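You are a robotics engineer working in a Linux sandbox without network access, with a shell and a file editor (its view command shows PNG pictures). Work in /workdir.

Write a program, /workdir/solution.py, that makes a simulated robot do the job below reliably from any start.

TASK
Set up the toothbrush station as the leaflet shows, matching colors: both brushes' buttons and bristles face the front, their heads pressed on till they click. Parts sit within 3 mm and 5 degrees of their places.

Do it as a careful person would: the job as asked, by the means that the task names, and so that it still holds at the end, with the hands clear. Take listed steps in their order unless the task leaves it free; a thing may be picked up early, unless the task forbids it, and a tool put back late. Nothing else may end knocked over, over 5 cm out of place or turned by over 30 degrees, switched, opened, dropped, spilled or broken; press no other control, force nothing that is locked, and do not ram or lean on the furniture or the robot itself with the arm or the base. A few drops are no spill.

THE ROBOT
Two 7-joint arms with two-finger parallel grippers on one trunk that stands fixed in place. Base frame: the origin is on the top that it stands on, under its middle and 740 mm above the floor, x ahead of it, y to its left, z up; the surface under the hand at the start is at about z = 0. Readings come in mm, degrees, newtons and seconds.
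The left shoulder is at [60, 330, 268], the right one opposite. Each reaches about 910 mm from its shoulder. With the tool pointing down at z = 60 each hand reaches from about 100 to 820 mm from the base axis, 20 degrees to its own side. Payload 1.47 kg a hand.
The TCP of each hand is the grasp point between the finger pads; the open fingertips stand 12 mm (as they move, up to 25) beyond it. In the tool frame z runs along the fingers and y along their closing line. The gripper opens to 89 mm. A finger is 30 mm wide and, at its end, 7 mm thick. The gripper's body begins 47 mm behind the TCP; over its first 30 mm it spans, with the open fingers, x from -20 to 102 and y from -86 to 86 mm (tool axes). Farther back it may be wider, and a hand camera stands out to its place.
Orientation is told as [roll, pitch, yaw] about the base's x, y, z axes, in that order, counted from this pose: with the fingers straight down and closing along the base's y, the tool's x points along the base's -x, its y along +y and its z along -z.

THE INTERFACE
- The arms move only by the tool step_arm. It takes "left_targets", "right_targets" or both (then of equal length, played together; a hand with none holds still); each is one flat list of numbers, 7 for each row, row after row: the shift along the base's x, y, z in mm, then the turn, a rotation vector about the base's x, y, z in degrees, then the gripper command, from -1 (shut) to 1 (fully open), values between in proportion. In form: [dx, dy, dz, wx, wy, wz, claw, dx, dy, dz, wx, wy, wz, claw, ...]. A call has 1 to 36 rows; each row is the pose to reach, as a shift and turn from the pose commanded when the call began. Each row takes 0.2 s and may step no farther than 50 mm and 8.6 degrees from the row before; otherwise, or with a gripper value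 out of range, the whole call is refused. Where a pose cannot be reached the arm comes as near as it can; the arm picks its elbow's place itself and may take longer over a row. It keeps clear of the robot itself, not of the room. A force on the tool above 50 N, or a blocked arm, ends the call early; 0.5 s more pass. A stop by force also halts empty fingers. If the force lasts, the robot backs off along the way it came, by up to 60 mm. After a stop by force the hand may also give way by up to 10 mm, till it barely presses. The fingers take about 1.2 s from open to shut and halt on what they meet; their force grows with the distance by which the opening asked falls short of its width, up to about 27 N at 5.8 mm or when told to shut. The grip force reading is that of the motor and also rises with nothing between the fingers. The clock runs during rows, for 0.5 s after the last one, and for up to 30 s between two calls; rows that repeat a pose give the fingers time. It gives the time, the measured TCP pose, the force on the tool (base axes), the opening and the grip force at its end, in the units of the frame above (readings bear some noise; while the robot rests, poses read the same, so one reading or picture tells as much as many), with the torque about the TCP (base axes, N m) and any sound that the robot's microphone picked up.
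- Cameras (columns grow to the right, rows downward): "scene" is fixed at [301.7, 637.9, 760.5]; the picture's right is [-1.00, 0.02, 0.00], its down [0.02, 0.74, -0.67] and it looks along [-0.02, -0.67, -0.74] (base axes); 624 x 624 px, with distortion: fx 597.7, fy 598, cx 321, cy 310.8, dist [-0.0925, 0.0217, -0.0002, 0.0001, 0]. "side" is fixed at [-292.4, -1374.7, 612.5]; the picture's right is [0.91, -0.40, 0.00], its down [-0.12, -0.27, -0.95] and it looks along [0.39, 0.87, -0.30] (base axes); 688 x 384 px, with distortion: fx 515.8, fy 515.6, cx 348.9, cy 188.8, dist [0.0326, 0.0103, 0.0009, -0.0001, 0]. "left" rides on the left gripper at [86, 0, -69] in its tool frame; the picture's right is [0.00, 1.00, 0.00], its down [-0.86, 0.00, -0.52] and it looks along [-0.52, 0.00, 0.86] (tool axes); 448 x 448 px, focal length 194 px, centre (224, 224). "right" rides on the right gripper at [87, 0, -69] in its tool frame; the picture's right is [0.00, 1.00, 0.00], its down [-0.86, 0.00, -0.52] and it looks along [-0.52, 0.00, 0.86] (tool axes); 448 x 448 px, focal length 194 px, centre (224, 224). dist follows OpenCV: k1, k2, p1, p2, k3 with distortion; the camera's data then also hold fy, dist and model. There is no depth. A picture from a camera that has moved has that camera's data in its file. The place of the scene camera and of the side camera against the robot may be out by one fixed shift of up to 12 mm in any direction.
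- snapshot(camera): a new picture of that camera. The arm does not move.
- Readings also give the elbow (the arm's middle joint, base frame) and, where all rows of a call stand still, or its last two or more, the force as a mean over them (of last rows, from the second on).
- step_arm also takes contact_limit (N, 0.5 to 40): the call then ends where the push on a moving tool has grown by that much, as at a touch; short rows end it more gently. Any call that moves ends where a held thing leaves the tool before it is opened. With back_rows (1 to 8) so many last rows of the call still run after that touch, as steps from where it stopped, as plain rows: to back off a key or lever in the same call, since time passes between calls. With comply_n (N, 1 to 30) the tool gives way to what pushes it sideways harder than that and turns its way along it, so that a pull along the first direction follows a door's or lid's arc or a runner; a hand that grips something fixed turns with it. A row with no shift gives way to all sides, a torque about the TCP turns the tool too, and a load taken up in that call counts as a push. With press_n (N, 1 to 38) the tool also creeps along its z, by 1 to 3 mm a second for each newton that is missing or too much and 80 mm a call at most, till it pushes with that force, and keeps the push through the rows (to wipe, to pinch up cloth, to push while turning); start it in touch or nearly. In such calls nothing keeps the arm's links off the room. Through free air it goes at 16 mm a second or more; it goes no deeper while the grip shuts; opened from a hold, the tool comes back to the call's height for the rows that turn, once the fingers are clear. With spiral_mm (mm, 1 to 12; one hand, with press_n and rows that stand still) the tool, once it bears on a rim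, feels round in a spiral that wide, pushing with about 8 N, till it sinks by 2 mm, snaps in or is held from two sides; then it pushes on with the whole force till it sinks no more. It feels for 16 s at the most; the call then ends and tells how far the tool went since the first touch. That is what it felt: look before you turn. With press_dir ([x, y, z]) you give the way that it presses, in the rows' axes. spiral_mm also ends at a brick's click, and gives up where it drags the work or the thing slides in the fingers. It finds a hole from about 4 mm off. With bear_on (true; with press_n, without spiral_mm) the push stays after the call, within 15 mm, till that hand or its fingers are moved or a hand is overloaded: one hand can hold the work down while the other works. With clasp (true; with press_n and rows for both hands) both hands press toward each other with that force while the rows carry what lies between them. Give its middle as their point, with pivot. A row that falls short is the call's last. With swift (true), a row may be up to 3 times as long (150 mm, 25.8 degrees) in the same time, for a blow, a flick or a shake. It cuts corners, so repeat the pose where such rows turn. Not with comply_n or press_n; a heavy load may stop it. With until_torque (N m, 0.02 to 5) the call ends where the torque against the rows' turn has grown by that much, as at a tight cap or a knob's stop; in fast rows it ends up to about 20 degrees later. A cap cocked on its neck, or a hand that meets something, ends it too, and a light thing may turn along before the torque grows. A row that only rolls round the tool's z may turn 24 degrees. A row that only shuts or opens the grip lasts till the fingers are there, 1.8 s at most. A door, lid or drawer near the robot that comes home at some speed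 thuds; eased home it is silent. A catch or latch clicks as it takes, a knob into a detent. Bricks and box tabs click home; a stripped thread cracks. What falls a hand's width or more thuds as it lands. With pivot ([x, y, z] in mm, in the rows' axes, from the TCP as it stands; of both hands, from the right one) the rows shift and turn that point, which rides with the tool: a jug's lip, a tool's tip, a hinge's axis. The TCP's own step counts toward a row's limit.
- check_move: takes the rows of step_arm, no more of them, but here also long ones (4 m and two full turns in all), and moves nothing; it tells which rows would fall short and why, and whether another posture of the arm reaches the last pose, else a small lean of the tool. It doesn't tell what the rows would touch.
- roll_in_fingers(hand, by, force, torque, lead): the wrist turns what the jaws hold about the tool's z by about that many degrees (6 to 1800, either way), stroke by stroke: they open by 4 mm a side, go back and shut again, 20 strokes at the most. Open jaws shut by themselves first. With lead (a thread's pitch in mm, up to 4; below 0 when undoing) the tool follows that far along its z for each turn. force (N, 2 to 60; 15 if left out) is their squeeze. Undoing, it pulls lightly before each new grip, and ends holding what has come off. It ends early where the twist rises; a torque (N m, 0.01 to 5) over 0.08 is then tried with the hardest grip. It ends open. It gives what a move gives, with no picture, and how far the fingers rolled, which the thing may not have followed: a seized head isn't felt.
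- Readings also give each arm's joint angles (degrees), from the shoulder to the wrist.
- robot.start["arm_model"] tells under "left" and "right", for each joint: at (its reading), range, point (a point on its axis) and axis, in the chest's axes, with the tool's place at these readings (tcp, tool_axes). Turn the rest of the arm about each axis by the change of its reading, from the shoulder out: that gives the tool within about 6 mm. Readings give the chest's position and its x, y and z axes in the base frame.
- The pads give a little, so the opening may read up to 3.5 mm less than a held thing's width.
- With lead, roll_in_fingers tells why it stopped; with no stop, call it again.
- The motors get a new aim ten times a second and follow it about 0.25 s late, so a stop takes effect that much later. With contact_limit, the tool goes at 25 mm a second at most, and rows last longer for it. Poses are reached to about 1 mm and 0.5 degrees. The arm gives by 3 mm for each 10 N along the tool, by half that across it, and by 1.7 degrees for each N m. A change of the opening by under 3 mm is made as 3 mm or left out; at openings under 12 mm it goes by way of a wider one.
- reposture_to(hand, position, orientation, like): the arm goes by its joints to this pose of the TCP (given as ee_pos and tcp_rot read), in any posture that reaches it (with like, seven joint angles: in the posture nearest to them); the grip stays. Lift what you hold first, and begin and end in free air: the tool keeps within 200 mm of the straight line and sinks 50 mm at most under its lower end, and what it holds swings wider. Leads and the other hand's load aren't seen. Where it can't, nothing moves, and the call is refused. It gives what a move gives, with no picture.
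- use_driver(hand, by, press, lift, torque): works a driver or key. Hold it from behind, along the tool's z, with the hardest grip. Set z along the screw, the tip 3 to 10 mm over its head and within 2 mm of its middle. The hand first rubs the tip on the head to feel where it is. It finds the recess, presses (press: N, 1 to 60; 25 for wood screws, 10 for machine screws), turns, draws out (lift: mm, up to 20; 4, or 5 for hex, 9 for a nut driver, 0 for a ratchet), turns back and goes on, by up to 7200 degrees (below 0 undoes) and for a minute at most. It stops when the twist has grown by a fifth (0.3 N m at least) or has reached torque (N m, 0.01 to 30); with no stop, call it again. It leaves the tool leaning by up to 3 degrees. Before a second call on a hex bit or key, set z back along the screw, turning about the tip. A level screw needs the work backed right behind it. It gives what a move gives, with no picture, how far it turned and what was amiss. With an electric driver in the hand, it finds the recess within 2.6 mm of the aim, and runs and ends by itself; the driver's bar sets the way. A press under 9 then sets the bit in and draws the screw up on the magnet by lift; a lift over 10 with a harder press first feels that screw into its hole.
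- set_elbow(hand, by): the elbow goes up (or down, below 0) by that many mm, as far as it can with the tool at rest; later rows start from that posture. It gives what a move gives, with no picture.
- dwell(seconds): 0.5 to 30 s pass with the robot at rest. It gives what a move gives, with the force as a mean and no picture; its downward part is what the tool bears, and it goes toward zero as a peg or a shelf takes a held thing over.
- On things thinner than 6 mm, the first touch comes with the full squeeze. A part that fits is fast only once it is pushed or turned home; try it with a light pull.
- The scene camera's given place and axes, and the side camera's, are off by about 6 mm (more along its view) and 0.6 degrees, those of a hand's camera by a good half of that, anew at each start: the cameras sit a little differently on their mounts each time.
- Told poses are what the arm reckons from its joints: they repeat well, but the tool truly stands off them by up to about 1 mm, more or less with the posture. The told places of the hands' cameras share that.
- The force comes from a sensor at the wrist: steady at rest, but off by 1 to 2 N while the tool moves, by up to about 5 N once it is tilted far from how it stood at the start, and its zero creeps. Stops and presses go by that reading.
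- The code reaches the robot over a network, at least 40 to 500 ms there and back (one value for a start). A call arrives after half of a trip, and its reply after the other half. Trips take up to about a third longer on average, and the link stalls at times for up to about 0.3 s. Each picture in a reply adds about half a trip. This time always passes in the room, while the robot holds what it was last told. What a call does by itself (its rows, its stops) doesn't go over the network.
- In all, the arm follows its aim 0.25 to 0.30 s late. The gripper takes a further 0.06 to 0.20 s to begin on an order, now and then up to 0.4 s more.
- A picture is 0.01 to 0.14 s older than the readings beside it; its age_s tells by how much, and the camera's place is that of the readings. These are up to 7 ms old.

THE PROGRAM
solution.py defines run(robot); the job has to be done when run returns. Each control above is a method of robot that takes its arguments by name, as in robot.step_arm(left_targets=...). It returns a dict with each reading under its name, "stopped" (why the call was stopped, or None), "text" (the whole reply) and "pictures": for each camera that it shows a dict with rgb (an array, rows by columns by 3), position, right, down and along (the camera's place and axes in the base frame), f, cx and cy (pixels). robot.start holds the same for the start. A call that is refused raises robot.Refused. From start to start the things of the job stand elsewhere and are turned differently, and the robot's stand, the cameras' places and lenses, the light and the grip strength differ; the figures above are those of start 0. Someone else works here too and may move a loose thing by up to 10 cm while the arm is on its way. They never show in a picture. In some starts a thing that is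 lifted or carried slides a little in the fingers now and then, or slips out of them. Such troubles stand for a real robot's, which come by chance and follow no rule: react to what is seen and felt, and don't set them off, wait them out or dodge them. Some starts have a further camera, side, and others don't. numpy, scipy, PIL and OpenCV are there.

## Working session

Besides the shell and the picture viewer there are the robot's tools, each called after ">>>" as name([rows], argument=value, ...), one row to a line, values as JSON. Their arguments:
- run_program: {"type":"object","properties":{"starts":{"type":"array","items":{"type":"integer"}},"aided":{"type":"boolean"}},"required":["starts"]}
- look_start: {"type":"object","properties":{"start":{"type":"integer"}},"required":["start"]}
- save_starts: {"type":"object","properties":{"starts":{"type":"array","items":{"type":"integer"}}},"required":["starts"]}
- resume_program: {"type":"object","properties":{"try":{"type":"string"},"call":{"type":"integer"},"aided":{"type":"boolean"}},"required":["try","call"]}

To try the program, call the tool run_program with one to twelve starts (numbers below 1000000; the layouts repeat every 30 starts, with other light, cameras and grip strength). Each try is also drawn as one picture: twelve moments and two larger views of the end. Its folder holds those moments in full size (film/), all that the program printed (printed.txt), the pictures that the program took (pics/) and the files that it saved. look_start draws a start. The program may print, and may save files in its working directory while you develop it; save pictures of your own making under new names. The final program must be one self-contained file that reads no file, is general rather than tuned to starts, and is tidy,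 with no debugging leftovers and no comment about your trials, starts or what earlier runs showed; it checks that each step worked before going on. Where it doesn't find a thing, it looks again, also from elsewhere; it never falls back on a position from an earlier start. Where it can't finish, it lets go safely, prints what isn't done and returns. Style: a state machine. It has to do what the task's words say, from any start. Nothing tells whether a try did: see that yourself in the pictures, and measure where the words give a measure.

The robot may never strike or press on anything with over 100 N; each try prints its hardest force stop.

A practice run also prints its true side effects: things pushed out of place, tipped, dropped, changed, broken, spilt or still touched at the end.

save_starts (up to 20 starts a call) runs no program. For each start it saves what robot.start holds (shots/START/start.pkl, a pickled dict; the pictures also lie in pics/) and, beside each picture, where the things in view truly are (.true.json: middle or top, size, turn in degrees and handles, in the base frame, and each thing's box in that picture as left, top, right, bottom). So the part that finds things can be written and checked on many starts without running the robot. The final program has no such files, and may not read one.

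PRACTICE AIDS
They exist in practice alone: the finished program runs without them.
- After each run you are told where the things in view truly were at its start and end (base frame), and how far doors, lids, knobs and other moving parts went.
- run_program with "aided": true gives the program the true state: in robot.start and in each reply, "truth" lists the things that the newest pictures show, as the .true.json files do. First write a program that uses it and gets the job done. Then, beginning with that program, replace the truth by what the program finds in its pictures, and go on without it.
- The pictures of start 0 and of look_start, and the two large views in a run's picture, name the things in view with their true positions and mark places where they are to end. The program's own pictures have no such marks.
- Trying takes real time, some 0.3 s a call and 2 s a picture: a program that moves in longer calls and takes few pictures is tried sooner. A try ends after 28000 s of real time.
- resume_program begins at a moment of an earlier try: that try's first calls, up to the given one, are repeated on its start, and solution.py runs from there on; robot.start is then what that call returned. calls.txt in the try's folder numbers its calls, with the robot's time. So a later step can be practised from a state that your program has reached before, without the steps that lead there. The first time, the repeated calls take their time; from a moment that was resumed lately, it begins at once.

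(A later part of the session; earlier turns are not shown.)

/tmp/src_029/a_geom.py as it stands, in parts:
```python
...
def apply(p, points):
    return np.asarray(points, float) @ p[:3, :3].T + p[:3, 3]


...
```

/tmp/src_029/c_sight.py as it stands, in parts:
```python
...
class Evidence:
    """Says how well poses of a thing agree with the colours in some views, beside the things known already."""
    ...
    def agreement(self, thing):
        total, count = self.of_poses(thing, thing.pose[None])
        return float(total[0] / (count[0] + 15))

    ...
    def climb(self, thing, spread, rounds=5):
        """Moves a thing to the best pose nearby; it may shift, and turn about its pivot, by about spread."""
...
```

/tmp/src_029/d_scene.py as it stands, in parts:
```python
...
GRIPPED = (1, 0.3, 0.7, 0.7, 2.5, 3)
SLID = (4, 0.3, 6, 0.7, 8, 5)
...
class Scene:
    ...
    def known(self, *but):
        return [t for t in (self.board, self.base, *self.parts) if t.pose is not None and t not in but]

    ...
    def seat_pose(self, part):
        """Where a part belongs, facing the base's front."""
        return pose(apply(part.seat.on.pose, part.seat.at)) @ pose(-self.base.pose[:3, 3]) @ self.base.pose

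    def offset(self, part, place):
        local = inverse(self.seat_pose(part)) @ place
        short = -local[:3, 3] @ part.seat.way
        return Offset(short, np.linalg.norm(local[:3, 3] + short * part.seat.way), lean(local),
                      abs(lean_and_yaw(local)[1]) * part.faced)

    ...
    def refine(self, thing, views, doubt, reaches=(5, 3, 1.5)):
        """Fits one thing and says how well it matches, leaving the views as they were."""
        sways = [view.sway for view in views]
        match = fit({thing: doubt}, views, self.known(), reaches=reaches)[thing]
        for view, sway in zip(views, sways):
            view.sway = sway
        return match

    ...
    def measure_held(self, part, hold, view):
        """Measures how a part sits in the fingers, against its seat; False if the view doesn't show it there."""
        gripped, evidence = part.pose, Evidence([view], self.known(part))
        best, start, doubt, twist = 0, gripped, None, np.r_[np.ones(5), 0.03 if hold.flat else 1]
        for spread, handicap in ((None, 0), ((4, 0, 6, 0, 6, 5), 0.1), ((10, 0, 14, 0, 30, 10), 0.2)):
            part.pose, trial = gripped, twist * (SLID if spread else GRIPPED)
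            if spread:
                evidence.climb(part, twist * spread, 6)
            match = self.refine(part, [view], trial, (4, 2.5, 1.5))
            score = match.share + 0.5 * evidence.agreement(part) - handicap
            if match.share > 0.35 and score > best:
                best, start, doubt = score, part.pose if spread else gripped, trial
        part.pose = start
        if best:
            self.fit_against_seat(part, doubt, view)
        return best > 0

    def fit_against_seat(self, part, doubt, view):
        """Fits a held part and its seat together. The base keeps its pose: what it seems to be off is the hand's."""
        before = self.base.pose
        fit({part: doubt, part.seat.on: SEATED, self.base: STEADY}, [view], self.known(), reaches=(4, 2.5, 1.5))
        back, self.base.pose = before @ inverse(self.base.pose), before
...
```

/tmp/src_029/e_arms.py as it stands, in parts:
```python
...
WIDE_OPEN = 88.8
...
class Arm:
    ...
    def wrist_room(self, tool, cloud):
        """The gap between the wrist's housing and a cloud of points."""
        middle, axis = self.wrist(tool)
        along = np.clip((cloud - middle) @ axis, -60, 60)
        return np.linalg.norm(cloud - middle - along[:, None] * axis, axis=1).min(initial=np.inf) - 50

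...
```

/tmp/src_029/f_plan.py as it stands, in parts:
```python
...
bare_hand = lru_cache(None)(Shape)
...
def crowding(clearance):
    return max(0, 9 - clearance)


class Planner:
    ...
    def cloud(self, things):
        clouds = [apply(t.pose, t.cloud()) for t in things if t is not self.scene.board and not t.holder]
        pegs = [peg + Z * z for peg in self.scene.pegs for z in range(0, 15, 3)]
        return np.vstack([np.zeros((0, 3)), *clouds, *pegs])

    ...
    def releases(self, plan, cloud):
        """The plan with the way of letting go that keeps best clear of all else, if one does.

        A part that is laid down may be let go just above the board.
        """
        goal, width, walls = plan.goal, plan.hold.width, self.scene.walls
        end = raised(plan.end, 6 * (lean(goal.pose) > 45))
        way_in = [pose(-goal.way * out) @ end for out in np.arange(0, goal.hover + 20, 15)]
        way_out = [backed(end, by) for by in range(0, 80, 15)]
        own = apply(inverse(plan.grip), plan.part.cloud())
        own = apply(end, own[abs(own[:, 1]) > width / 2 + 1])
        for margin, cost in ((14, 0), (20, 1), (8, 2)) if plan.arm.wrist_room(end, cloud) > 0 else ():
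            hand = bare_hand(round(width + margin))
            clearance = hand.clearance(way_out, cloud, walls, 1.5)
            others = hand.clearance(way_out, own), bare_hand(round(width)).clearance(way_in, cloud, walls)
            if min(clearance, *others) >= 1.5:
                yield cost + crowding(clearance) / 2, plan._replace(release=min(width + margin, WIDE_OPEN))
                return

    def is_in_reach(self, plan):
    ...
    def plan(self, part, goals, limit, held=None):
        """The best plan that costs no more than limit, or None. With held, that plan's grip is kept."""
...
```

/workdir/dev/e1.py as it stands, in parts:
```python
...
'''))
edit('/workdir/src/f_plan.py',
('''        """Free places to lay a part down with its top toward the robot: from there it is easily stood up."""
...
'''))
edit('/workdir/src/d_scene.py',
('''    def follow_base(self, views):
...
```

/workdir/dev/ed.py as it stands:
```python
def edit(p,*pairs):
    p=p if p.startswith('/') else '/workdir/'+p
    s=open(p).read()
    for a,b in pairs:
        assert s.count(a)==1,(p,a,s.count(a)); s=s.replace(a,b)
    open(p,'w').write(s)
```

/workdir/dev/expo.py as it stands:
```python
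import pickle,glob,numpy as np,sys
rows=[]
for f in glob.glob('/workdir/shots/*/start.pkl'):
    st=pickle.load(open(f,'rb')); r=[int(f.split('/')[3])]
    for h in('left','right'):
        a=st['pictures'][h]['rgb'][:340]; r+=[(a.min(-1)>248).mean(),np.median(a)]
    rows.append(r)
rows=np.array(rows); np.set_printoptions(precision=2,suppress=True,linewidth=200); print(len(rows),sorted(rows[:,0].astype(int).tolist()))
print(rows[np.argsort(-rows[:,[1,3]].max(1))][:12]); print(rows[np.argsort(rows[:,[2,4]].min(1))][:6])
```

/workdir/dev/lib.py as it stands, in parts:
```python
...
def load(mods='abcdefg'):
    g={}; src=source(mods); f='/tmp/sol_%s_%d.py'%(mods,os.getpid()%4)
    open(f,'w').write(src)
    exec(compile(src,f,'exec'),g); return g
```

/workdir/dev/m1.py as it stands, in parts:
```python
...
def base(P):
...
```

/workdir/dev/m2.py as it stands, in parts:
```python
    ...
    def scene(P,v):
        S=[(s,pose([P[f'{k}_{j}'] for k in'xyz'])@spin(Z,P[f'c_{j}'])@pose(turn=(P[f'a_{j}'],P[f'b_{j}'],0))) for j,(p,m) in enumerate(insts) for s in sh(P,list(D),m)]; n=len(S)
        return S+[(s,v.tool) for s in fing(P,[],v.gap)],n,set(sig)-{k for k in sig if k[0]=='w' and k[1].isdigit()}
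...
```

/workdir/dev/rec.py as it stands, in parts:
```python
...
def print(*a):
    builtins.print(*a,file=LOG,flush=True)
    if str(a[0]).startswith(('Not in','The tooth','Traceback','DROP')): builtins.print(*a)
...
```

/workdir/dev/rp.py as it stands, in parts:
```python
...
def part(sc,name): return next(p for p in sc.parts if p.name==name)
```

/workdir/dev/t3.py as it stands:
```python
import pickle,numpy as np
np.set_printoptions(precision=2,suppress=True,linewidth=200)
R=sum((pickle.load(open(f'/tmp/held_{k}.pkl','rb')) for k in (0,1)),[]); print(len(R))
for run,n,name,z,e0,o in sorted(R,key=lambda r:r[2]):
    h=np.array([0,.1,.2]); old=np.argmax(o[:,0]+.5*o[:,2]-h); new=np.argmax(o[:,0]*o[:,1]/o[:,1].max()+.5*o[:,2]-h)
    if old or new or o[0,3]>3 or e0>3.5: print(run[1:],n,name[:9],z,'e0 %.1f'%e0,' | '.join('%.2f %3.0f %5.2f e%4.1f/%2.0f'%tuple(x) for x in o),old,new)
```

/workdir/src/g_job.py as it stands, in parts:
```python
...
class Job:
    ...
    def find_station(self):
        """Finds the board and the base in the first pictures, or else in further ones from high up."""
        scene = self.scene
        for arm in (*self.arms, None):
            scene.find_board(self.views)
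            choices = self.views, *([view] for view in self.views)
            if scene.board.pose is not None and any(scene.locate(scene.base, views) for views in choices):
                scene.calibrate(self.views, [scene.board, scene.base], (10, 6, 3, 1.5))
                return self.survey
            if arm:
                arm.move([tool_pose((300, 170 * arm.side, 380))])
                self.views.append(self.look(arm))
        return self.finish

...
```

```bash
cd /workdir; ls runs | tail -40; ls runs/029_start165; du -sh runs; df -h /workdir | tail -1; cat dev/mock.py | head -150
```

```text
021_start42
021_start59
022_start12
023_start12
024_start62
024_start67
024_start72
024_start78
025_start33
025_start39
025_start43
025_start47
026_start61
026_start65
026_start68
026_start74
027_start100
027_start108
027_start110
027_start112
027_start113
027_start114
027_start74
027_start96
028_start120
028_start123
028_start124
028_start129
028_start131
028_start133
028_start135
028_start136
029_start137
029_start139
029_start145
029_start146
029_start147
029_start148
029_start149
029_start165
calls.txt
film
film.png
log.txt
pics
printed.txt
solution.py
tape.pkl
2.9G	runs
/dev/vda        252G  4.6G   77G   6% /
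"""offline stand-in for the robot: python mock.py START [flags m,s,d,b] [seed]"""
from dv import *
import copy
class Refused(Exception): pass
CAP={'drawer':1.7,'sand timer':1.1,'cover':3,'cup':2,'head':2.1,'handle':2}
PLAY={'drawer':1.6,'sand timer':.9,'cover':2.7,'cup':1,'head':.8,'handle':1.2}
def kind(t): return t.name if t.name in CAP else t.name.split()[-1]
MT=np.eye(4); MT[:3,:3]=np.array([[0,1,0],[-.857,0,-.515],[-.515,0,.857]]).T; MT[:3,:3]=Rotation.from_matrix(MT[:3,:3]).as_matrix(); MT[:3,3]=(86,0,-69)
uu,vv=np.meshgrid(np.arange(448),np.arange(448)); RAYS=unit(np.stack([(uu-223.5)/194,(vv-223.5)/194,np.ones_like(uu,float)],-1))
def rgb_of(m):
    l,a,b=PALETTE[MATERIALS.index(m)] if m not in('hidden','lit') else (-1.8,.13,.13) if m=='hidden' else (.5,.135,.08); a+=-.15; b+=-.19; g=np.log(150)+l-(a+b)/3
    return np.exp([g+a,g,g+b])-10
class Mock:
    Refused=Refused
    def __init__(s,start,flags='',seed=0,verbose=False):
        s.rng=np.random.default_rng(start*100+seed); s.flags=flags; s.v=verbose; s.t=0; s.pics=0; s.log=[]; s.ncalls=0; s.spent=0; s.order=[]
        st=pickle.load(open(f'/workdir/shots/{start}/start.pkl','rb')); s.st=st; L=layout(start)
        s.W=Scene(); W=s.W
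        for th in [W.board,W.base]+W.parts:
            t=L[TN[th.name]]; R=spin(Z,t['yaw']+90); tilt=t.get('tilt',0)
            if tilt>3: R=(spin(Y,-tilt) if tilt<45 else spin(Z,s.rng.uniform(0,360))@spin(Y,90))@R
            th.pose=pose(np.array(t['centre'])-apply(R,th.middle))@R
            if th is W.board: th.pose[2,3]=8
            elif tilt<=3: th.pose[2,3]=8.6
            elif tilt>45: th.pose[2,3]+=-apply(th.pose,th.corners)[:,2].min()
            else: th.pose[2,3]+=.3-apply(th.pose,th.corners)[:,2].min()
        W.walls=make_walls(W.board); s.P=Planner(W,[],None)
        s.cmd={h:tool_of(st,h) for h in('left','right')}; s.at=dict(s.cmd); s.gap={h:88.8 for h in s.cmd}; s.held={h:None for h in s.cmd}
        s.mount={h:pose(s.rng.normal(0,1,3)*(2,2,5),s.rng.normal(0,.3,3)) for h in s.cmd}
        s.arm={h:Arm(None,st,h,1 if h=='left' else -1) for h in s.cmd}; s.moved=set(); s.fate={}
        s.start=s.readings(); s.start['arm_model']=st['arm_model']; s.start['pictures']={h:s.render(h) for h in s.cmd}
    def note(s,*a):
        m=' '.join(map(str,a))
        if not s.log or s.log[-1]!=m:
            s.log.append(m)
            if s.v: print('      MOCK',m)
    def readings(s,**k):
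        r=dict(stopped=None,text='',time_s=s.t); r['chest position']=[0,0,268]
        for h,p in s.at.items():
            r[h+'_ee_pos']=list(np.round(p[:3,3],1)); r[h+'_tcp_rot']=list(np.round(Rotation.from_matrix((p@DOWN)[:3,:3]).as_euler('xyz',degrees=True),1))
            r[h+'_finger_gap']=s.gap[h]; r[h+'_joint angles']=[0]*6+[s.arm[h].posture(p)[2]-180]; r[h+'_elbow']=[0,0,500]; r[h+'_contact_force']=[0,0,0]
        r.update(k); return r
    def render(s,h):
        told=s.at[h]@MT; eye=pose(s.rng.normal(0,.3,3))@told@s.mount[h]
        img=np.ones((448,448,3))*rgb_of('table'); dep=np.full((448,448),np.inf); items=[]
        for k in s.at: items+=[(so,s.at[k]) for so in gripper(round(s.gap[k]))[:-1]]
        for t in s.W.known(): items+=[(so,t.pose) for so in t.solids]
        items.sort(key=lambda x:x[0].material in('glass','lid'))
        for so,pl in items:
            loc=inverse(pl)@eye; c=apply(inverse(loc),so.corners)
            if (c[:,2]<5).all(): continue
            if (c[:,2]>5).all():
                u=223.5+194*c[:,:2]/c[:,2:]; lo=np.clip(np.floor(u.min(0)).astype(int),0,448); hi=np.clip(np.ceil(u.max(0)).astype(int)+1,0,448)
            else: lo,hi=(0,0),(448,448)
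            sl=(slice(lo[1],hi[1]),slice(lo[0],hi[0])); r=RAYS[sl]
            if not r.size: continue
            rays=r.reshape(-1,3)@loc[:3,:3].T; d=so.hit(loc[:3,3],rays); ok=d<dep[sl].ravel()
            if not ok.any(): continue
            pts=loc[:3,3]+rays[ok]*d[ok,None]; n=so.normals[(pts@so.normals.T-so.offsets).argmax(1)]@pl[:3,:3].T
            col=(rgb_of(so.material)+10)*(.66+.34*(n@unit(np.array([-.3,.2,1]))))[:,None]-10; ok=ok.reshape(r.shape[:2])
            if so.material=='glass': col=.3*img[sl][ok]+.7*col
            img[sl][ok]=col; dep[sl][ok]=d.reshape(ok.shape)[ok]
        img=cv2.GaussianBlur(img,(0,0),.8)+s.rng.normal(0,1.5,img.shape)
        return dict(rgb=np.clip(img,0,255).astype(np.uint8),position=told[:3,3],right=told[:3,0],down=told[:3,1],along=told[:3,2],f=194,cx=224,cy=224)
    def snapshot(s,camera):
        t0=time.process_time(); s.pics+=1; s.t+=.4; r=dict(pictures={camera:s.render(camera)}); s.spent+=time.process_time()-t0; return r
    def rows(s,kw):
        h='left' if 'left_targets' in kw else 'right'; a=np.array(kw[h+'_targets']).reshape(-1,7)
        if not 1<=len(a)<=36: s.note('REFUSED rows',len(a)); raise Refused()
        out=[]
        for r in a:
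            p=pose(turn=r[3:6])@s.cmd[h]; p[:3,3]=s.cmd[h][:3,3]+r[:3]; out.append(p)
        return h,a,out
    def ok(s,h,p): return 138<s.arm[h].posture(p)[3]<645
    def check_move(s,**kw):
        h,a,rows=s.rows(kw); s.t+=.3
        bad=[i+1 for i,p in enumerate(rows) if not s.ok(h,p)]
        return dict(text='every row is in reach' if not bad else 'hand would fall short: row %d'%bad[0])
    def set_elbow(s,**k): return s.readings()
    def contact(s,h,tool,limit):
        W=s.W; part=s.held[h] and s.held[h][0]; skip=[part]
        if part:
            pl=tool@s.held[h][1]; off=W.offset(part,pl); k=kind(part)
            if k=='drawer':
                loc=inverse(raised(W.seat_pose(part),1.8))@pl; tip=apply(loc,(72.4,0,0)); off=off._replace(beside=max(abs(tip[1]),abs(tip[2])))
            if off.beside<9 and off.short<(part.seat.length+4 if k=='drawer' else part.seat.hover) and off.lean<12:
                skip+=[W.base,part.seat.on]+([p for p in W.parts if p.placed and kind(p)=='head'] if k=='cover' else [])
                if off.short<part.seat.length:
                    if off.beside>CAP[k] and not s.inside: return 'rim %s %.1f'%(part.name,off.beside)
                    s.inside=True
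                    if part.clicks and not part.clicked and off.short<12:
                        if (limit or 50)<12: return 'friction'
                        if off.short<2: part.clicked=True; s.heard='snap'
                    if off.short<0: return 'seat'
                else: s.inside=False
            else:
                pts=apply(pl,part.corners); low=pts[pts[:,2].argmin()]
                if low[2]<W.floor(low)-.6: return 'floor'
            for o in W.known(W.board,*skip):
                if np.linalg.norm(o.centre-apply(pl,part.middle))<250:
                    c=apply(inverse(pl)@o.pose,o.cloud()); c=c[((c>part.low)&(c<part.high)).all(1)]
                    if len(c) and min(so.room(c).min() for so in part.solids)<-.8: return 'held %s hits %s'%(part.name,o.name)
        sh=bare_hand(round(s.gap[h]))
        for o in W.known(W.board,part):
            if np.linalg.norm(o.centre-tool[:3,3])<330 and sh.clearance([tool],apply(o.pose,o.cloud()),enough=-99)<-.3: return 'hand hits '+o.name
        if sh.clearance([tool],np.zeros((0,3)),W.walls,-99)<-.3: return 'hand hits wall'
    inside=False
    def drop(s,part,far):
        W=s.W; c=part.centre
        for k in range(300):
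            R=spin(Z,s.rng.uniform(0,360))@spin(Y,0 if kind(part)=='drawer' else 90)@spin(Z,s.rng.choice([90,180,270]) if part.faced else 0)
            q=c+s.rng.normal(0,far+k/3,3); part.pose=pose(q-apply(R,part.middle))@R; part.pose[2,3]+=8-apply(part.pose,part.corners)[:,2].min()
            if s.free(part): return
    def free(s,part,room=6):
        W=s.W
        if (abs(apply(inverse(W.board.pose),part.centre)[:2])>BOARD_HALF-20).any(): return False
        return Shape(0,part,SAME,hand=False).clearance([part.pose],s.P.cloud(W.known(part)))>room
    def fingers(s,h,want):
        W=s.W; tool=s.at[h]
        if s.held[h]:
            if want>s.gap[h]:
                part=s.held[h][0]; s.held[h]=None; s.gap[h]=want; off=W.offset(part,part.pose)
                if s.inside:
                    S=W.seat_pose(part); loc=inverse(S)@part.pose; lat=loc[:3,3]+off.short*part.seat.way; lat*=min(1,PLAY[kind(part)]/max(np.linalg.norm(lat),1e-6))
                    if kind(part)=='drawer': part.pose=S@pose((-max(0,off.short),lat[1],0))
                    else: part.pose=S@pose(lat+Z*(12 if part.clicks and not part.clicked else 0),Z*lean_and_yaw(loc)[1])
                    part.placed=True; s.order.append(part.name)
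                else:
                    low=apply(part.pose,part.corners)[:,2].min()-W.floor(part.centre)
                    if low<5 and lean(part.pose)<8: part.pose=upright(part.pose); part.pose[2,3]=W.floor(part.centre)+.6; s.note('set down',part.name)
                    elif low<5 and lean(part.pose)>70: part.pose[2,3]-=low; s.note('laid down',part.name)
                    else: s.note('DROPPED by release',part.name,low); s.drop(part,20)
                s.inside=False
            return
        if want<s.gap[h]:
            tip=tip_reach(max(want,20))
            for p in W.parts:
                c=apply(inverse(tool)@p.pose,np.vstack([p.cloud()]+[so.points for so in p.solids])); c=c[(abs(c[:,0])<15)&(abs(c[:,1])<s.gap[h]/2+1)&(c[:,2]<tip)&(c[:,2]>tip-38)]
                if len(c)>3 and np.ptp(c[:,1])>want:
                    rel=inverse(tool)@p.pose
                    ax=int(kind(p)=='drawer')
                    if kind(p) in('head','drawer') and abs(rel[1,ax])>.985 and np.ptp(c[:,1])<20 and (kind(p)=='drawer' or apply(inverse(rel),c)[:,2].min()>50):
                        m=c.mean(0); rel=pose(m)@pose(turn=np.degrees(np.cross(rel[:3,ax],Y*np.sign(rel[1,ax]))))@pose(-m)@rel; w=14.1 if kind(p)=='head' else 16
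                        rel=pose(-Y*apply(rel,p.holds[0].at)[1])@rel
                    else: w=np.ptp(c[:,1]); rel=pose(-Y*(c[:,1].max()+c[:,1].min())/2)@rel
                    s.held[h]=[p,rel]; s.gap[h]=w; p.pose=tool@rel; s.inside=p.placed; p.placed=False; s.grab=tool[:3,3].copy(); s.grabpt=c.mean(0)
                    s.fate=dict(slide='s' in s.flags and s.rng.random()<.4,drop='d' in s.flags and s.rng.random()<.2,at=s.rng.uniform(40,200)); return
        s.gap[h]=want
    def disturb(s,h):
        W=s.W; tool=s.at[h]
```

```bash
cd /workdir/dev; cat > p.py <<'EOF'
from ed import edit
edit('src/d_scene.py',
('''    def offset(self, part, place):
''','''    def best_pose(self, thing):
        """Where a thing is. A seat holds its part more exactly than a picture can measure it."""
        seated = thing.placed and self.base.pose is not None and thing.seat.on.pose is not None
        return self.seat_pose(thing) if seated else thing.pose

    def offset(self, part, place):
'''),
('''        """Measures how a part sits in the fingers, against its seat; False if the view doesn't show it there."""
        gripped, evidence = part.pose, Evidence([view], self.known(part))
        best, start, doubt, twist = 0, gripped, None, np.r_[np.ones(5), 0.03 if hold.flat else 1]
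        for spread, handicap in ((None, 0), ((4, 0, 6, 0, 6, 5), 0.1), ((10, 0, 14, 0, 30, 10), 0.2)):
            part.pose, trial = gripped, twist * (SLID if spread else GRIPPED)
            if spread:
                evidence.climb(part, twist * spread, 6)
            match = self.refine(part, [view], trial, (4, 2.5, 1.5))
            score = match.share + 0.5 * evidence.agreement(part) - handicap
            if match.share > 0.35 and score > best:
                best, start, doubt = score, part.pose if spread else gripped, trial
        part.pose = start
        if best:
            self.fit_against_seat(part, doubt, view)
        return best > 0
''','''        """Measures how a part sits in the fingers, against its seat; False if the view doesn't show it there.

        It is taken to sit as it was gripped, unless it matches clearly better as having slid.
        """
        gripped, evidence = part.pose, Evidence([view], self.known(part))
        tries, twist = [], np.r_[np.ones(5), 0.03 if hold.flat else 1]
        for spread, handicap in ((None, 0), ((4, 0, 6, 0, 6, 5), 0.25), ((10, 0, 14, 0, 30, 10), 0.35)):
            part.pose, doubt = gripped, twist * (SLID if spread else GRIPPED)
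            if spread:
                evidence.climb(part, twist * spread, 6)
            match = self.refine(part, [view], doubt, (4, 2.5, 1.5))
            tries.append((match, 0.25 * evidence.agreement(part) - handicap, part.pose if spread else gripped, doubt))
        longest = max(match.length for match, *_ in tries) + 1
        scored = [(match.share * match.length / longest + bonus, start, doubt)
                  for match, bonus, start, doubt in tries if match.share > 0.35]
        score, part.pose, doubt = max([(0, gripped, None), *scored], key=lambda each: each[0])
        if score:
            self.fit_against_seat(part, doubt, view)
        return score > 0
'''))
edit('src/f_plan.py',
('''        clouds = [apply(t.pose, t.cloud()) for t in things if t is not self.scene.board and not t.holder]
        pegs = [peg + Z * z for peg in self.scene.pegs for z in range(0, 15, 3)]
''','''        scene = self.scene
        clouds = [apply(scene.best_pose(t), t.cloud()) for t in things if t is not scene.board and not t.holder]
        pegs = [peg + Z * z for peg in scene.pegs for z in range(0, 15, 3)]
'''),
('''        for margin, cost in ((14, 0), (20, 1), (8, 2)) if plan.arm.wrist_room(end, cloud) > 0 else ():
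            hand = bare_hand(round(width + margin))
            clearance = hand.clearance(way_out, cloud, walls, 1.5)
            others = hand.clearance(way_out, own), bare_hand(round(width)).clearance(way_in, cloud, walls)
            if min(clearance, *others) >= 1.5:
                yield cost + crowding(clearance) / 2, plan._replace(release=min(width + margin, WIDE_OPEN))
                return
''','''        entry = bare_hand(round(width)).clearance(way_in, cloud, walls)
        options = []
        for margin, cost in ((14, 0), (20, 1), (8, 2)) if plan.arm.wrist_room(end, cloud) > 0 and entry >= 0 else ():
            hand = bare_hand(round(width + margin))
            clearance = hand.clearance(way_out, cloud, walls)
            least = min(entry, clearance, hand.clearance(way_out, own))
            if least >= 0:
                options.append((cost + crowding(clearance) / 2 + 40 * (least < 1.5), min(width + margin, WIDE_OPEN)))
            if least >= 1.5:
                break
        for cost, release in sorted(options)[:1]:
            yield cost, plan._replace(release=release)
'''))
EOF
python p.py; cat t3.py >/dev/null; cat ed.py lib.py tp.py rec.py; grep -n "FORGET\|find\b" /workdir/runs/029_start165/log.txt | head -40
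```

```text
def edit(p,*pairs):
    p=p if p.startswith('/') else '/workdir/'+p
    s=open(p).read()
    for a,b in pairs:
        assert s.count(a)==1,(p,a,s.count(a)); s=s.replace(a,b)
    open(p,'w').write(s)
import sys,pickle,glob,json,os
def source(mods='abcdefg'):
    return ''.join(open(f).read() for f in sorted(glob.glob('/workdir/src/[%s]_*.py'%mods)))
def load(mods='abcdefg'):
    g={}; src=source(mods); f='/tmp/sol_%s_%d.py'%(mods,os.getpid()%4)
    open(f,'w').write(src)
    exec(compile(src,f,'exec'),g); return g
"""replay helpers for recorded tapes"""
from dv import *
import glob
def tape(run):
    return pickle.load(open(glob.glob(f'/workdir/runs/{run}/**/tape.pkl',recursive=True)[0],'rb'))
class Shot: pass
def shots(run,cams=None):
    """each picture of a tape: .n .hand .view .state .belief .truth .rd"""
    cams=cams or {h:Camera() for h in('left','right')}; rd={}; truth={}; out=[]
    for n,(name,kw,r,state,belief) in enumerate(tape(run)):
        if not r: continue
        rd.update(r); truth.update({t['name']:t for t in r.get('truth') or []})
        if name in('start','snapshot'):
            for h in ('right','left') if name=='start' else [kw['camera']]:
                s=Shot(); s.n=n; s.hand=h; s.view=mkview(cams,h,r['pictures'][h],rd); s.state=state; s.belief=belief; s.truth=dict(truth); s.rd=dict(rd); out.append(s)
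    return out,cams
def report(sc,L,things=None):
    for t in things or [sc.board,sc.base]+sc.parts:
        print('  ',t.name,None if t.pose is None else err(t,L))


# ====================================================================== development recorder (not in the final file)
import pickle, time, traceback
np.set_printoptions(precision=1, suppress=True, linewidth=220)
TN={'board':'toothbrush board','base':'toothbrush station base','drawer':'drip drawer','sand timer':'sand timer','cover':'brush head cover','cup':'upturned gargle cup','blue handle':'blue toothbrush handle','pink handle':'pink toothbrush handle',**{c+' head':c+' brush head' for c in('green','yellow','blue','pink')}}
import builtins
LOG=open('log.txt','w')
def print(*a):
    builtins.print(*a,file=LOG,flush=True)
    if str(a[0]).startswith(('Not in','The tooth','Traceback','DROP')): builtins.print(*a)
class Tape:
    def __init__(s,robot):
        s.r=robot; s.Refused=robot.Refused; s.truth={}; s.t=0; s.state=''; s.job=None
        s.start=dict(robot.start); s.start['pictures']={k:v for k,v in robot.start['pictures'].items() if k in('left','right')}
        s.calls=[('start',{},s.start,'',None)]; s.see(s.start)
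    def see(s,r):
        s.truth.update({t['name']:t for t in r.get('truth') or []}); s.t=r.get('time_s',s.t)
    def __getattr__(s,name):
        def call(**kw):
            try: r=getattr(s.r,name)(**kw)
            except s.Refused as e:
                print('      REFUSED',name,e); s.calls.append((name,kw,None,s.state,None)); raise
            sc=s.job.scene; belief={t.name:(None if t.pose is None else t.pose.copy(),t.holder and t.holder.name,t.placed) for t in [sc.board,sc.base]+sc.parts} if name=='snapshot' else None
            s.calls.append((name,kw,r,s.state,belief)); s.see(r); n=len(s.calls)-1
            if name=='step_arm':
                h='left' if 'left_targets' in kw else 'right'; arm=next(a for a in s.job.arms if a.name==h)
                miss=np.array(r[h+'_ee_pos'])-arm.aim[:3,3]-kw[h+'_targets'][-7:-4]
                print(f'      #{n} {h[0]} rows {len(kw[h+"_targets"])//7} lim {kw.get("contact_limit")} at',r[h+'_ee_pos'],r[h+'_tcp_rot'],'miss',miss,'F',r[h+'_contact_force'],'gap',r[h+'_finger_gap'],'elb',round(r[h+'_elbow'][2]),'J7',round(r[h+'_joint angles'][6]),(r['stopped'] or '')[:90].replace("the force on the tool changed by as much as was asked; the comman","touch"),r.get('heard',''))
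            elif name=='check_move':
                if 'every row' not in r['text']: print(f'      #{n} check',r['text'][:300].replace('\n',' | '))
            elif name!='snapshot': print(f'      #{n}',name,kw)
            else: print(f'      #{n} picture {kw["camera"]}', 'readings' if 'left_ee_pos' in r else '')
            return r
        return call
    def err(s,th):
        t=s.truth.get(TN[th.name])
        if th.pose is None: return th.name+' MISSING'
        p=th.holder.tool@th.pose if th.holder else th.pose; c=apply(p,th.middle)
        if t is None: return f'{th.name} at {c} yaw {lean_and_yaw(p)[1]:.0f} lean {lean(p):.0f}'
        return f"{th.name} err {c-t['centre']}"+(f" yaw {nearest_turn(lean_and_yaw(p)[1]-t['yaw']-90):.1f}" if th.faced else '')+f" lean {lean(p):.1f}/{t.get('tilt')}"
def run(robot):
    tape=Tape(robot); job=tape.job=Job(tape); sc=job.scene; T0=time.time(); notes=[]
    def wrap(name):
        f=getattr(job,name)
        def g():
            tape.state=name; t0=time.process_time(); p0=job.plan; del notes[:]
            try: return f()
            finally:
                p=job.plan; x=''
                if name in('choose','replan','put_down') and p and p is not p0 and p.part.pose is not None:
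                    t=p.arm.aim if p.part.holder else p.part.pose@p.grip; e=p.goal.pose@spin(Z,p.spin)@p.grip
                    x=f'{p.part.name} {p.arm.name} hold z{p.hold.at[2]} pick {np.r_[p.arm.posture(t)[0][:2],p.arm.posture(t)[1:]]} place {np.r_[p.arm.posture(e)[0][:2],p.arm.posture(e)[1:]]} open {p.opening} rel {p.release} {"SEAT" if p.goal.length else "ASIDE"}'
                elif name in('find_station','survey','find','inspect'):
                    x=''.join('\n        '+tape.err(t) for t in [sc.board,sc.base]+sc.parts*(name!='find_station'))+'\n        mounts '+str([np.round(a.camera.mount,2).tolist() for a in job.arms])
                elif p and name in('study','approach','align','verify','insert','press','grasp'):
                    x=tape.err(p.part)+' | '+tape.err(sc.base)
                    if name=='align' and p.part.holder: d=p.part.pose@p.grip; x+=f' | in hand {apply(p.part.pose,p.part.pivot)-apply(inverse(p.grip),p.part.pivot)} {turn_between(SAME,d)}'
                    if name in('insert','press') and p.part.holder: x+=f' | out {job.still_out():.1f}'
                    if name=='verify' and p.part.pose is not None and sc.base.pose is not None: x+=f' | off {np.array(sc.offset(p.part,p.part.pose))} placed {p.part.placed}'
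                if notes and name!='survey': x+='\n        fits '+' '.join(notes)
                print(f'{tape.t:5.0f} {time.time()-T0:5.0f} {name.upper():9s} {time.process_time()-t0:.1f}s',x)
        return g
    for n in 'find_station survey find choose study nudge approach grasp carry align replan put_down insert back_off press release verify lose recover give_up inspect finish'.split():
        if hasattr(job,n): setattr(job,n,wrap(n))
    refine,forget=sc.refine,sc.forget
    def refine2(thing,*a,**k):
        m=refine(thing,*a,**k); notes.append(f'{thing.name}:{m.share:.2f}/{m.length:.0f}'); return m
    def forget2(thing): print('      FORGET',thing.name); forget(thing)
    sc.refine,sc.forget=refine2,forget2
    if 'sabotage' in globals(): sabotage(job,tape)
    try: job.run()
    except Exception: print(traceback.format_exc())
    finally: pickle.dump(tape.calls,open('tape.pkl','wb'))
46:      FORGET drawer
76:      FORGET drawer
119:      FORGET base
149:      FORGET base
224:      FORGET drawer
367:      FORGET cover
377:      FORGET base
433:      FORGET sand timer
457:      FORGET base
```

>>> save_starts(starts=[165,166,167,168,169,170,171,172,173,174,175,176,177,178,179,180,181,182,183,184])

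```text
shots/165: start.pkl, pics/000_scene.true.json, pics/000_right.true.json, pics/000_left.true.json, pics/000_side.true.json
shots/166: start.pkl, pics/000_scene.true.json, pics/000_right.true.json, pics/000_left.true.json, pics/000_side.true.json
shots/167: start.pkl, pics/000_scene.true.json, pics/000_right.true.json, pics/000_left.true.json, pics/000_side.true.json
shots/168: start.pkl, pics/000_scene.true.json, pics/000_right.true.json, pics/000_left.true.json, pics/000_side.true.json
shots/169: start.pkl, pics/000_scene.true.json, pics/000_right.true.json, pics/000_left.true.json, pics/000_side.true.json
shots/170: start.pkl, pics/000_scene.true.json, pics/000_right.true.json, pics/000_left.true.json, pics/000_side.true.json
shots/171: start.pkl, pics/000_scene.true.json, pics/000_right.true.json, pics/000_left.true.json, pics/000_side.true.json
shots/172: start.pkl, pics/000_scene.true.json, pics/000_right.true.json, pics/000_left.true.json, pics/000_side.true.json
shots/173: start.pkl, pics/000_scene.true.json, pics/000_right.true.json, pics/000_left.true.json, pics/000_side.true.json
shots/174: start.pkl, pics/000_scene.true.json, pics/000_right.true.json, pics/000_left.true.json, pics/000_side.true.json
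shots/175: start.pkl, pics/000_scene.true.json, pics/000_right.true.json, pics/000_left.true.json, pics/000_side.true.json
shots/176: start.pkl, pics/000_scene.true.json, pics/000_right.true.json, pics/000_left.true.json, pics/000_side.true.json
shots/177: start.pkl, pics/000_scene.true.json, pics/000_right.true.json, pics/000_left.true.json, pics/000_side.true.json
shots/178: start.pkl, pics/000_scene.true.json, pics/000_right.true.json, pics/000_left.true.json, pics/000_side.true.json
shots/179: start.pkl, pics/000_scene.true.json, pics/000_right.true.json, pics/000_left.true.json, pics/000_side.true.json
shots/180: start.pkl, pics/000_scene.true.json, pics/000_right.true.json, pics/000_left.true.json, pics/000_side.true.json
shots/181: start.pkl, pics/000_scene.true.json, pics/000_right.true.json, pics/000_left.true.json, pics/000_side.true.json
shots/182: start.pkl, pics/000_scene.true.json, pics/000_right.true.json, pics/000_left.true.json, pics/000_side.true.json
shots/183: start.pkl, pics/000_scene.true.json, pics/000_right.true.json, pics/000_left.true.json, pics/000_side.true.json
shots/184: start.pkl, pics/000_scene.true.json, pics/000_right.true.json, pics/000_left.true.json, pics/000_side.true.json
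```

>>> save_starts(starts=[185,186,187,188,189,190,191,192,193,194,195,196,197,198,199,200,201,202,203,204])

```text
shots/185: start.pkl, pics/000_scene.true.json, pics/000_right.true.json, pics/000_left.true.json, pics/000_side.true.json
shots/186: start.pkl, pics/000_scene.true.json, pics/000_right.true.json, pics/000_left.true.json, pics/000_side.true.json
shots/187: start.pkl, pics/000_scene.true.json, pics/000_right.true.json, pics/000_left.true.json, pics/000_side.true.json
shots/188: start.pkl, pics/000_scene.true.json, pics/000_right.true.json, pics/000_left.true.json, pics/000_side.true.json
shots/189: start.pkl, pics/000_scene.true.json, pics/000_right.true.json, pics/000_left.true.json, pics/000_side.true.json
shots/190: start.pkl, pics/000_scene.true.json, pics/000_right.true.json, pics/000_left.true.json, pics/000_side.true.json
shots/191: start.pkl, pics/000_scene.true.json, pics/000_right.true.json, pics/000_left.true.json, pics/000_side.true.json
shots/192: start.pkl, pics/000_scene.true.json, pics/000_right.true.json, pics/000_left.true.json, pics/000_side.true.json
shots/193: start.pkl, pics/000_scene.true.json, pics/000_right.true.json, pics/000_left.true.json, pics/000_side.true.json
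shots/194: start.pkl, pics/000_scene.true.json, pics/000_right.true.json, pics/000_left.true.json, pics/000_side.true.json
shots/195: start.pkl, pics/000_scene.true.json, pics/000_right.true.json, pics/000_left.true.json, pics/000_side.true.json
shots/196: start.pkl, pics/000_scene.true.json, pics/000_right.true.json, pics/000_left.true.json, pics/000_side.true.json
shots/197: start.pkl, pics/000_scene.true.json, pics/000_right.true.json, pics/000_left.true.json, pics/000_side.true.json
shots/198: start.pkl, pics/000_scene.true.json, pics/000_right.true.json, pics/000_left.true.json, pics/000_side.true.json
shots/199: start.pkl, pics/000_scene.true.json, pics/000_right.true.json, pics/000_left.true.json, pics/000_side.true.json
shots/200: start.pkl, pics/000_scene.true.json, pics/000_right.true.json, pics/000_left.true.json, pics/000_side.true.json
shots/201: start.pkl, pics/000_scene.true.json, pics/000_right.true.json, pics/000_left.true.json, pics/000_side.true.json
shots/202: start.pkl, pics/000_scene.true.json, pics/000_right.true.json, pics/000_left.true.json, pics/000_side.true.json
shots/203: start.pkl, pics/000_scene.true.json, pics/000_right.true.json, pics/000_left.true.json, pics/000_side.true.json
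shots/204: start.pkl, pics/000_scene.true.json, pics/000_right.true.json, pics/000_left.true.json, pics/000_side.true.json
```

```bash
cd /workdir/dev; export OMP_NUM_THREADS=1; python expo.py; python - <<'EOF'
import pickle,numpy as np,cv2,glob
L=[]
for f in glob.glob('/workdir/shots/*/start.pkl'):
    st=pickle.load(open(f,'rb')); n=int(f.split('/')[3])
    for h in('left','right'):
        a=st['pictures'][h]['rgb']; L.append((float((a[:340].max(-1)>252).mean()),n,h,a))
L.sort(key=lambda x:-x[0]); print([(round(a,2),n,h[0]) for a,n,h,_ in L[:24]])
ims=[]
for c,n,h,a in L[:8]:
    im=np.ascontiguousarray(a[::-1,::-1,::-1]); cv2.putText(im,f'{n} {h} {c:.2f}',(5,20),0,.6,(0,0,255),2); ims.append(im)
cv2.imwrite('/tmp/m.png',np.vstack([np.hstack(ims[:4]),np.hstack(ims[4:])]))
EOF
```

```text
70 [0, 1, 2, 3, 4, 5, 6, 7, 8, 9, 10, 11, 12, 13, 14, 15, 16, 17, 18, 19, 20, 21, 22, 23, 24, 25, 26, 27, 28, 29, 165, 166, 167, 168, 169, 170, 171, 172, 173, 174, 175, 176, 177, 178, 179, 180, 181, 182, 183, 184, 185, 186, 187, 188, 189, 190, 191, 192, 193, 194, 195, 196, 197, 198, 199, 200, 201, 202, 203, 204]
[[165.     0.02 162.     0.35 244.  ]
 [169.     0.03 159.     0.07 173.  ]
 [181.     0.06 169.     0.   154.  ]
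 [190.     0.   141.     0.04 150.  ]
 [170.     0.03 174.     0.   129.  ]
 [  6.     0.02 156.     0.01 150.  ]
 [ 29.     0.02 154.     0.   135.  ]
 [204.     0.02 164.     0.   124.  ]
 [199.     0.02 156.     0.   128.  ]
 [193.     0.01 148.     0.01 160.  ]
 [  7.     0.01 144.     0.01 132.  ]
 [195.     0.01 153.     0.   122.  ]]
[[ 13.     0.   137.     0.   110.  ]
 [202.     0.   111.     0.   133.  ]
 [179.     0.   141.     0.   113.  ]
 [180.     0.   132.     0.   114.  ]
 [187.     0.   114.     0.01 148.  ]
 [ 20.     0.   115.     0.   133.  ]]
[(0.57, 165, 'r'), (0.16, 170, 'l'), (0.15, 2, 'l'), (0.14, 177, 'l'), (0.14, 176, 'r'), (0.13, 181, 'l'), (0.12, 165, 'l'), (0.12, 204, 'l'), (0.11, 167, 'l'), (0.11, 169, 'r'), (0.1, 29, 'l'), (0.1, 199, 'l'), (0.09, 178, 'l'), (0.08, 187, 'r'), (0.07, 23, 'l'), (0.07, 193, 'r'), (0.07, 8, 'r'), (0.07, 166, 'l'), (0.07, 171, 'l'), (0.07, 190, 'r'), (0.06, 1, 'l'), (0.06, 200, 'r'), (0.06, 11, 'l'), (0.06, 198, 'r')]
```

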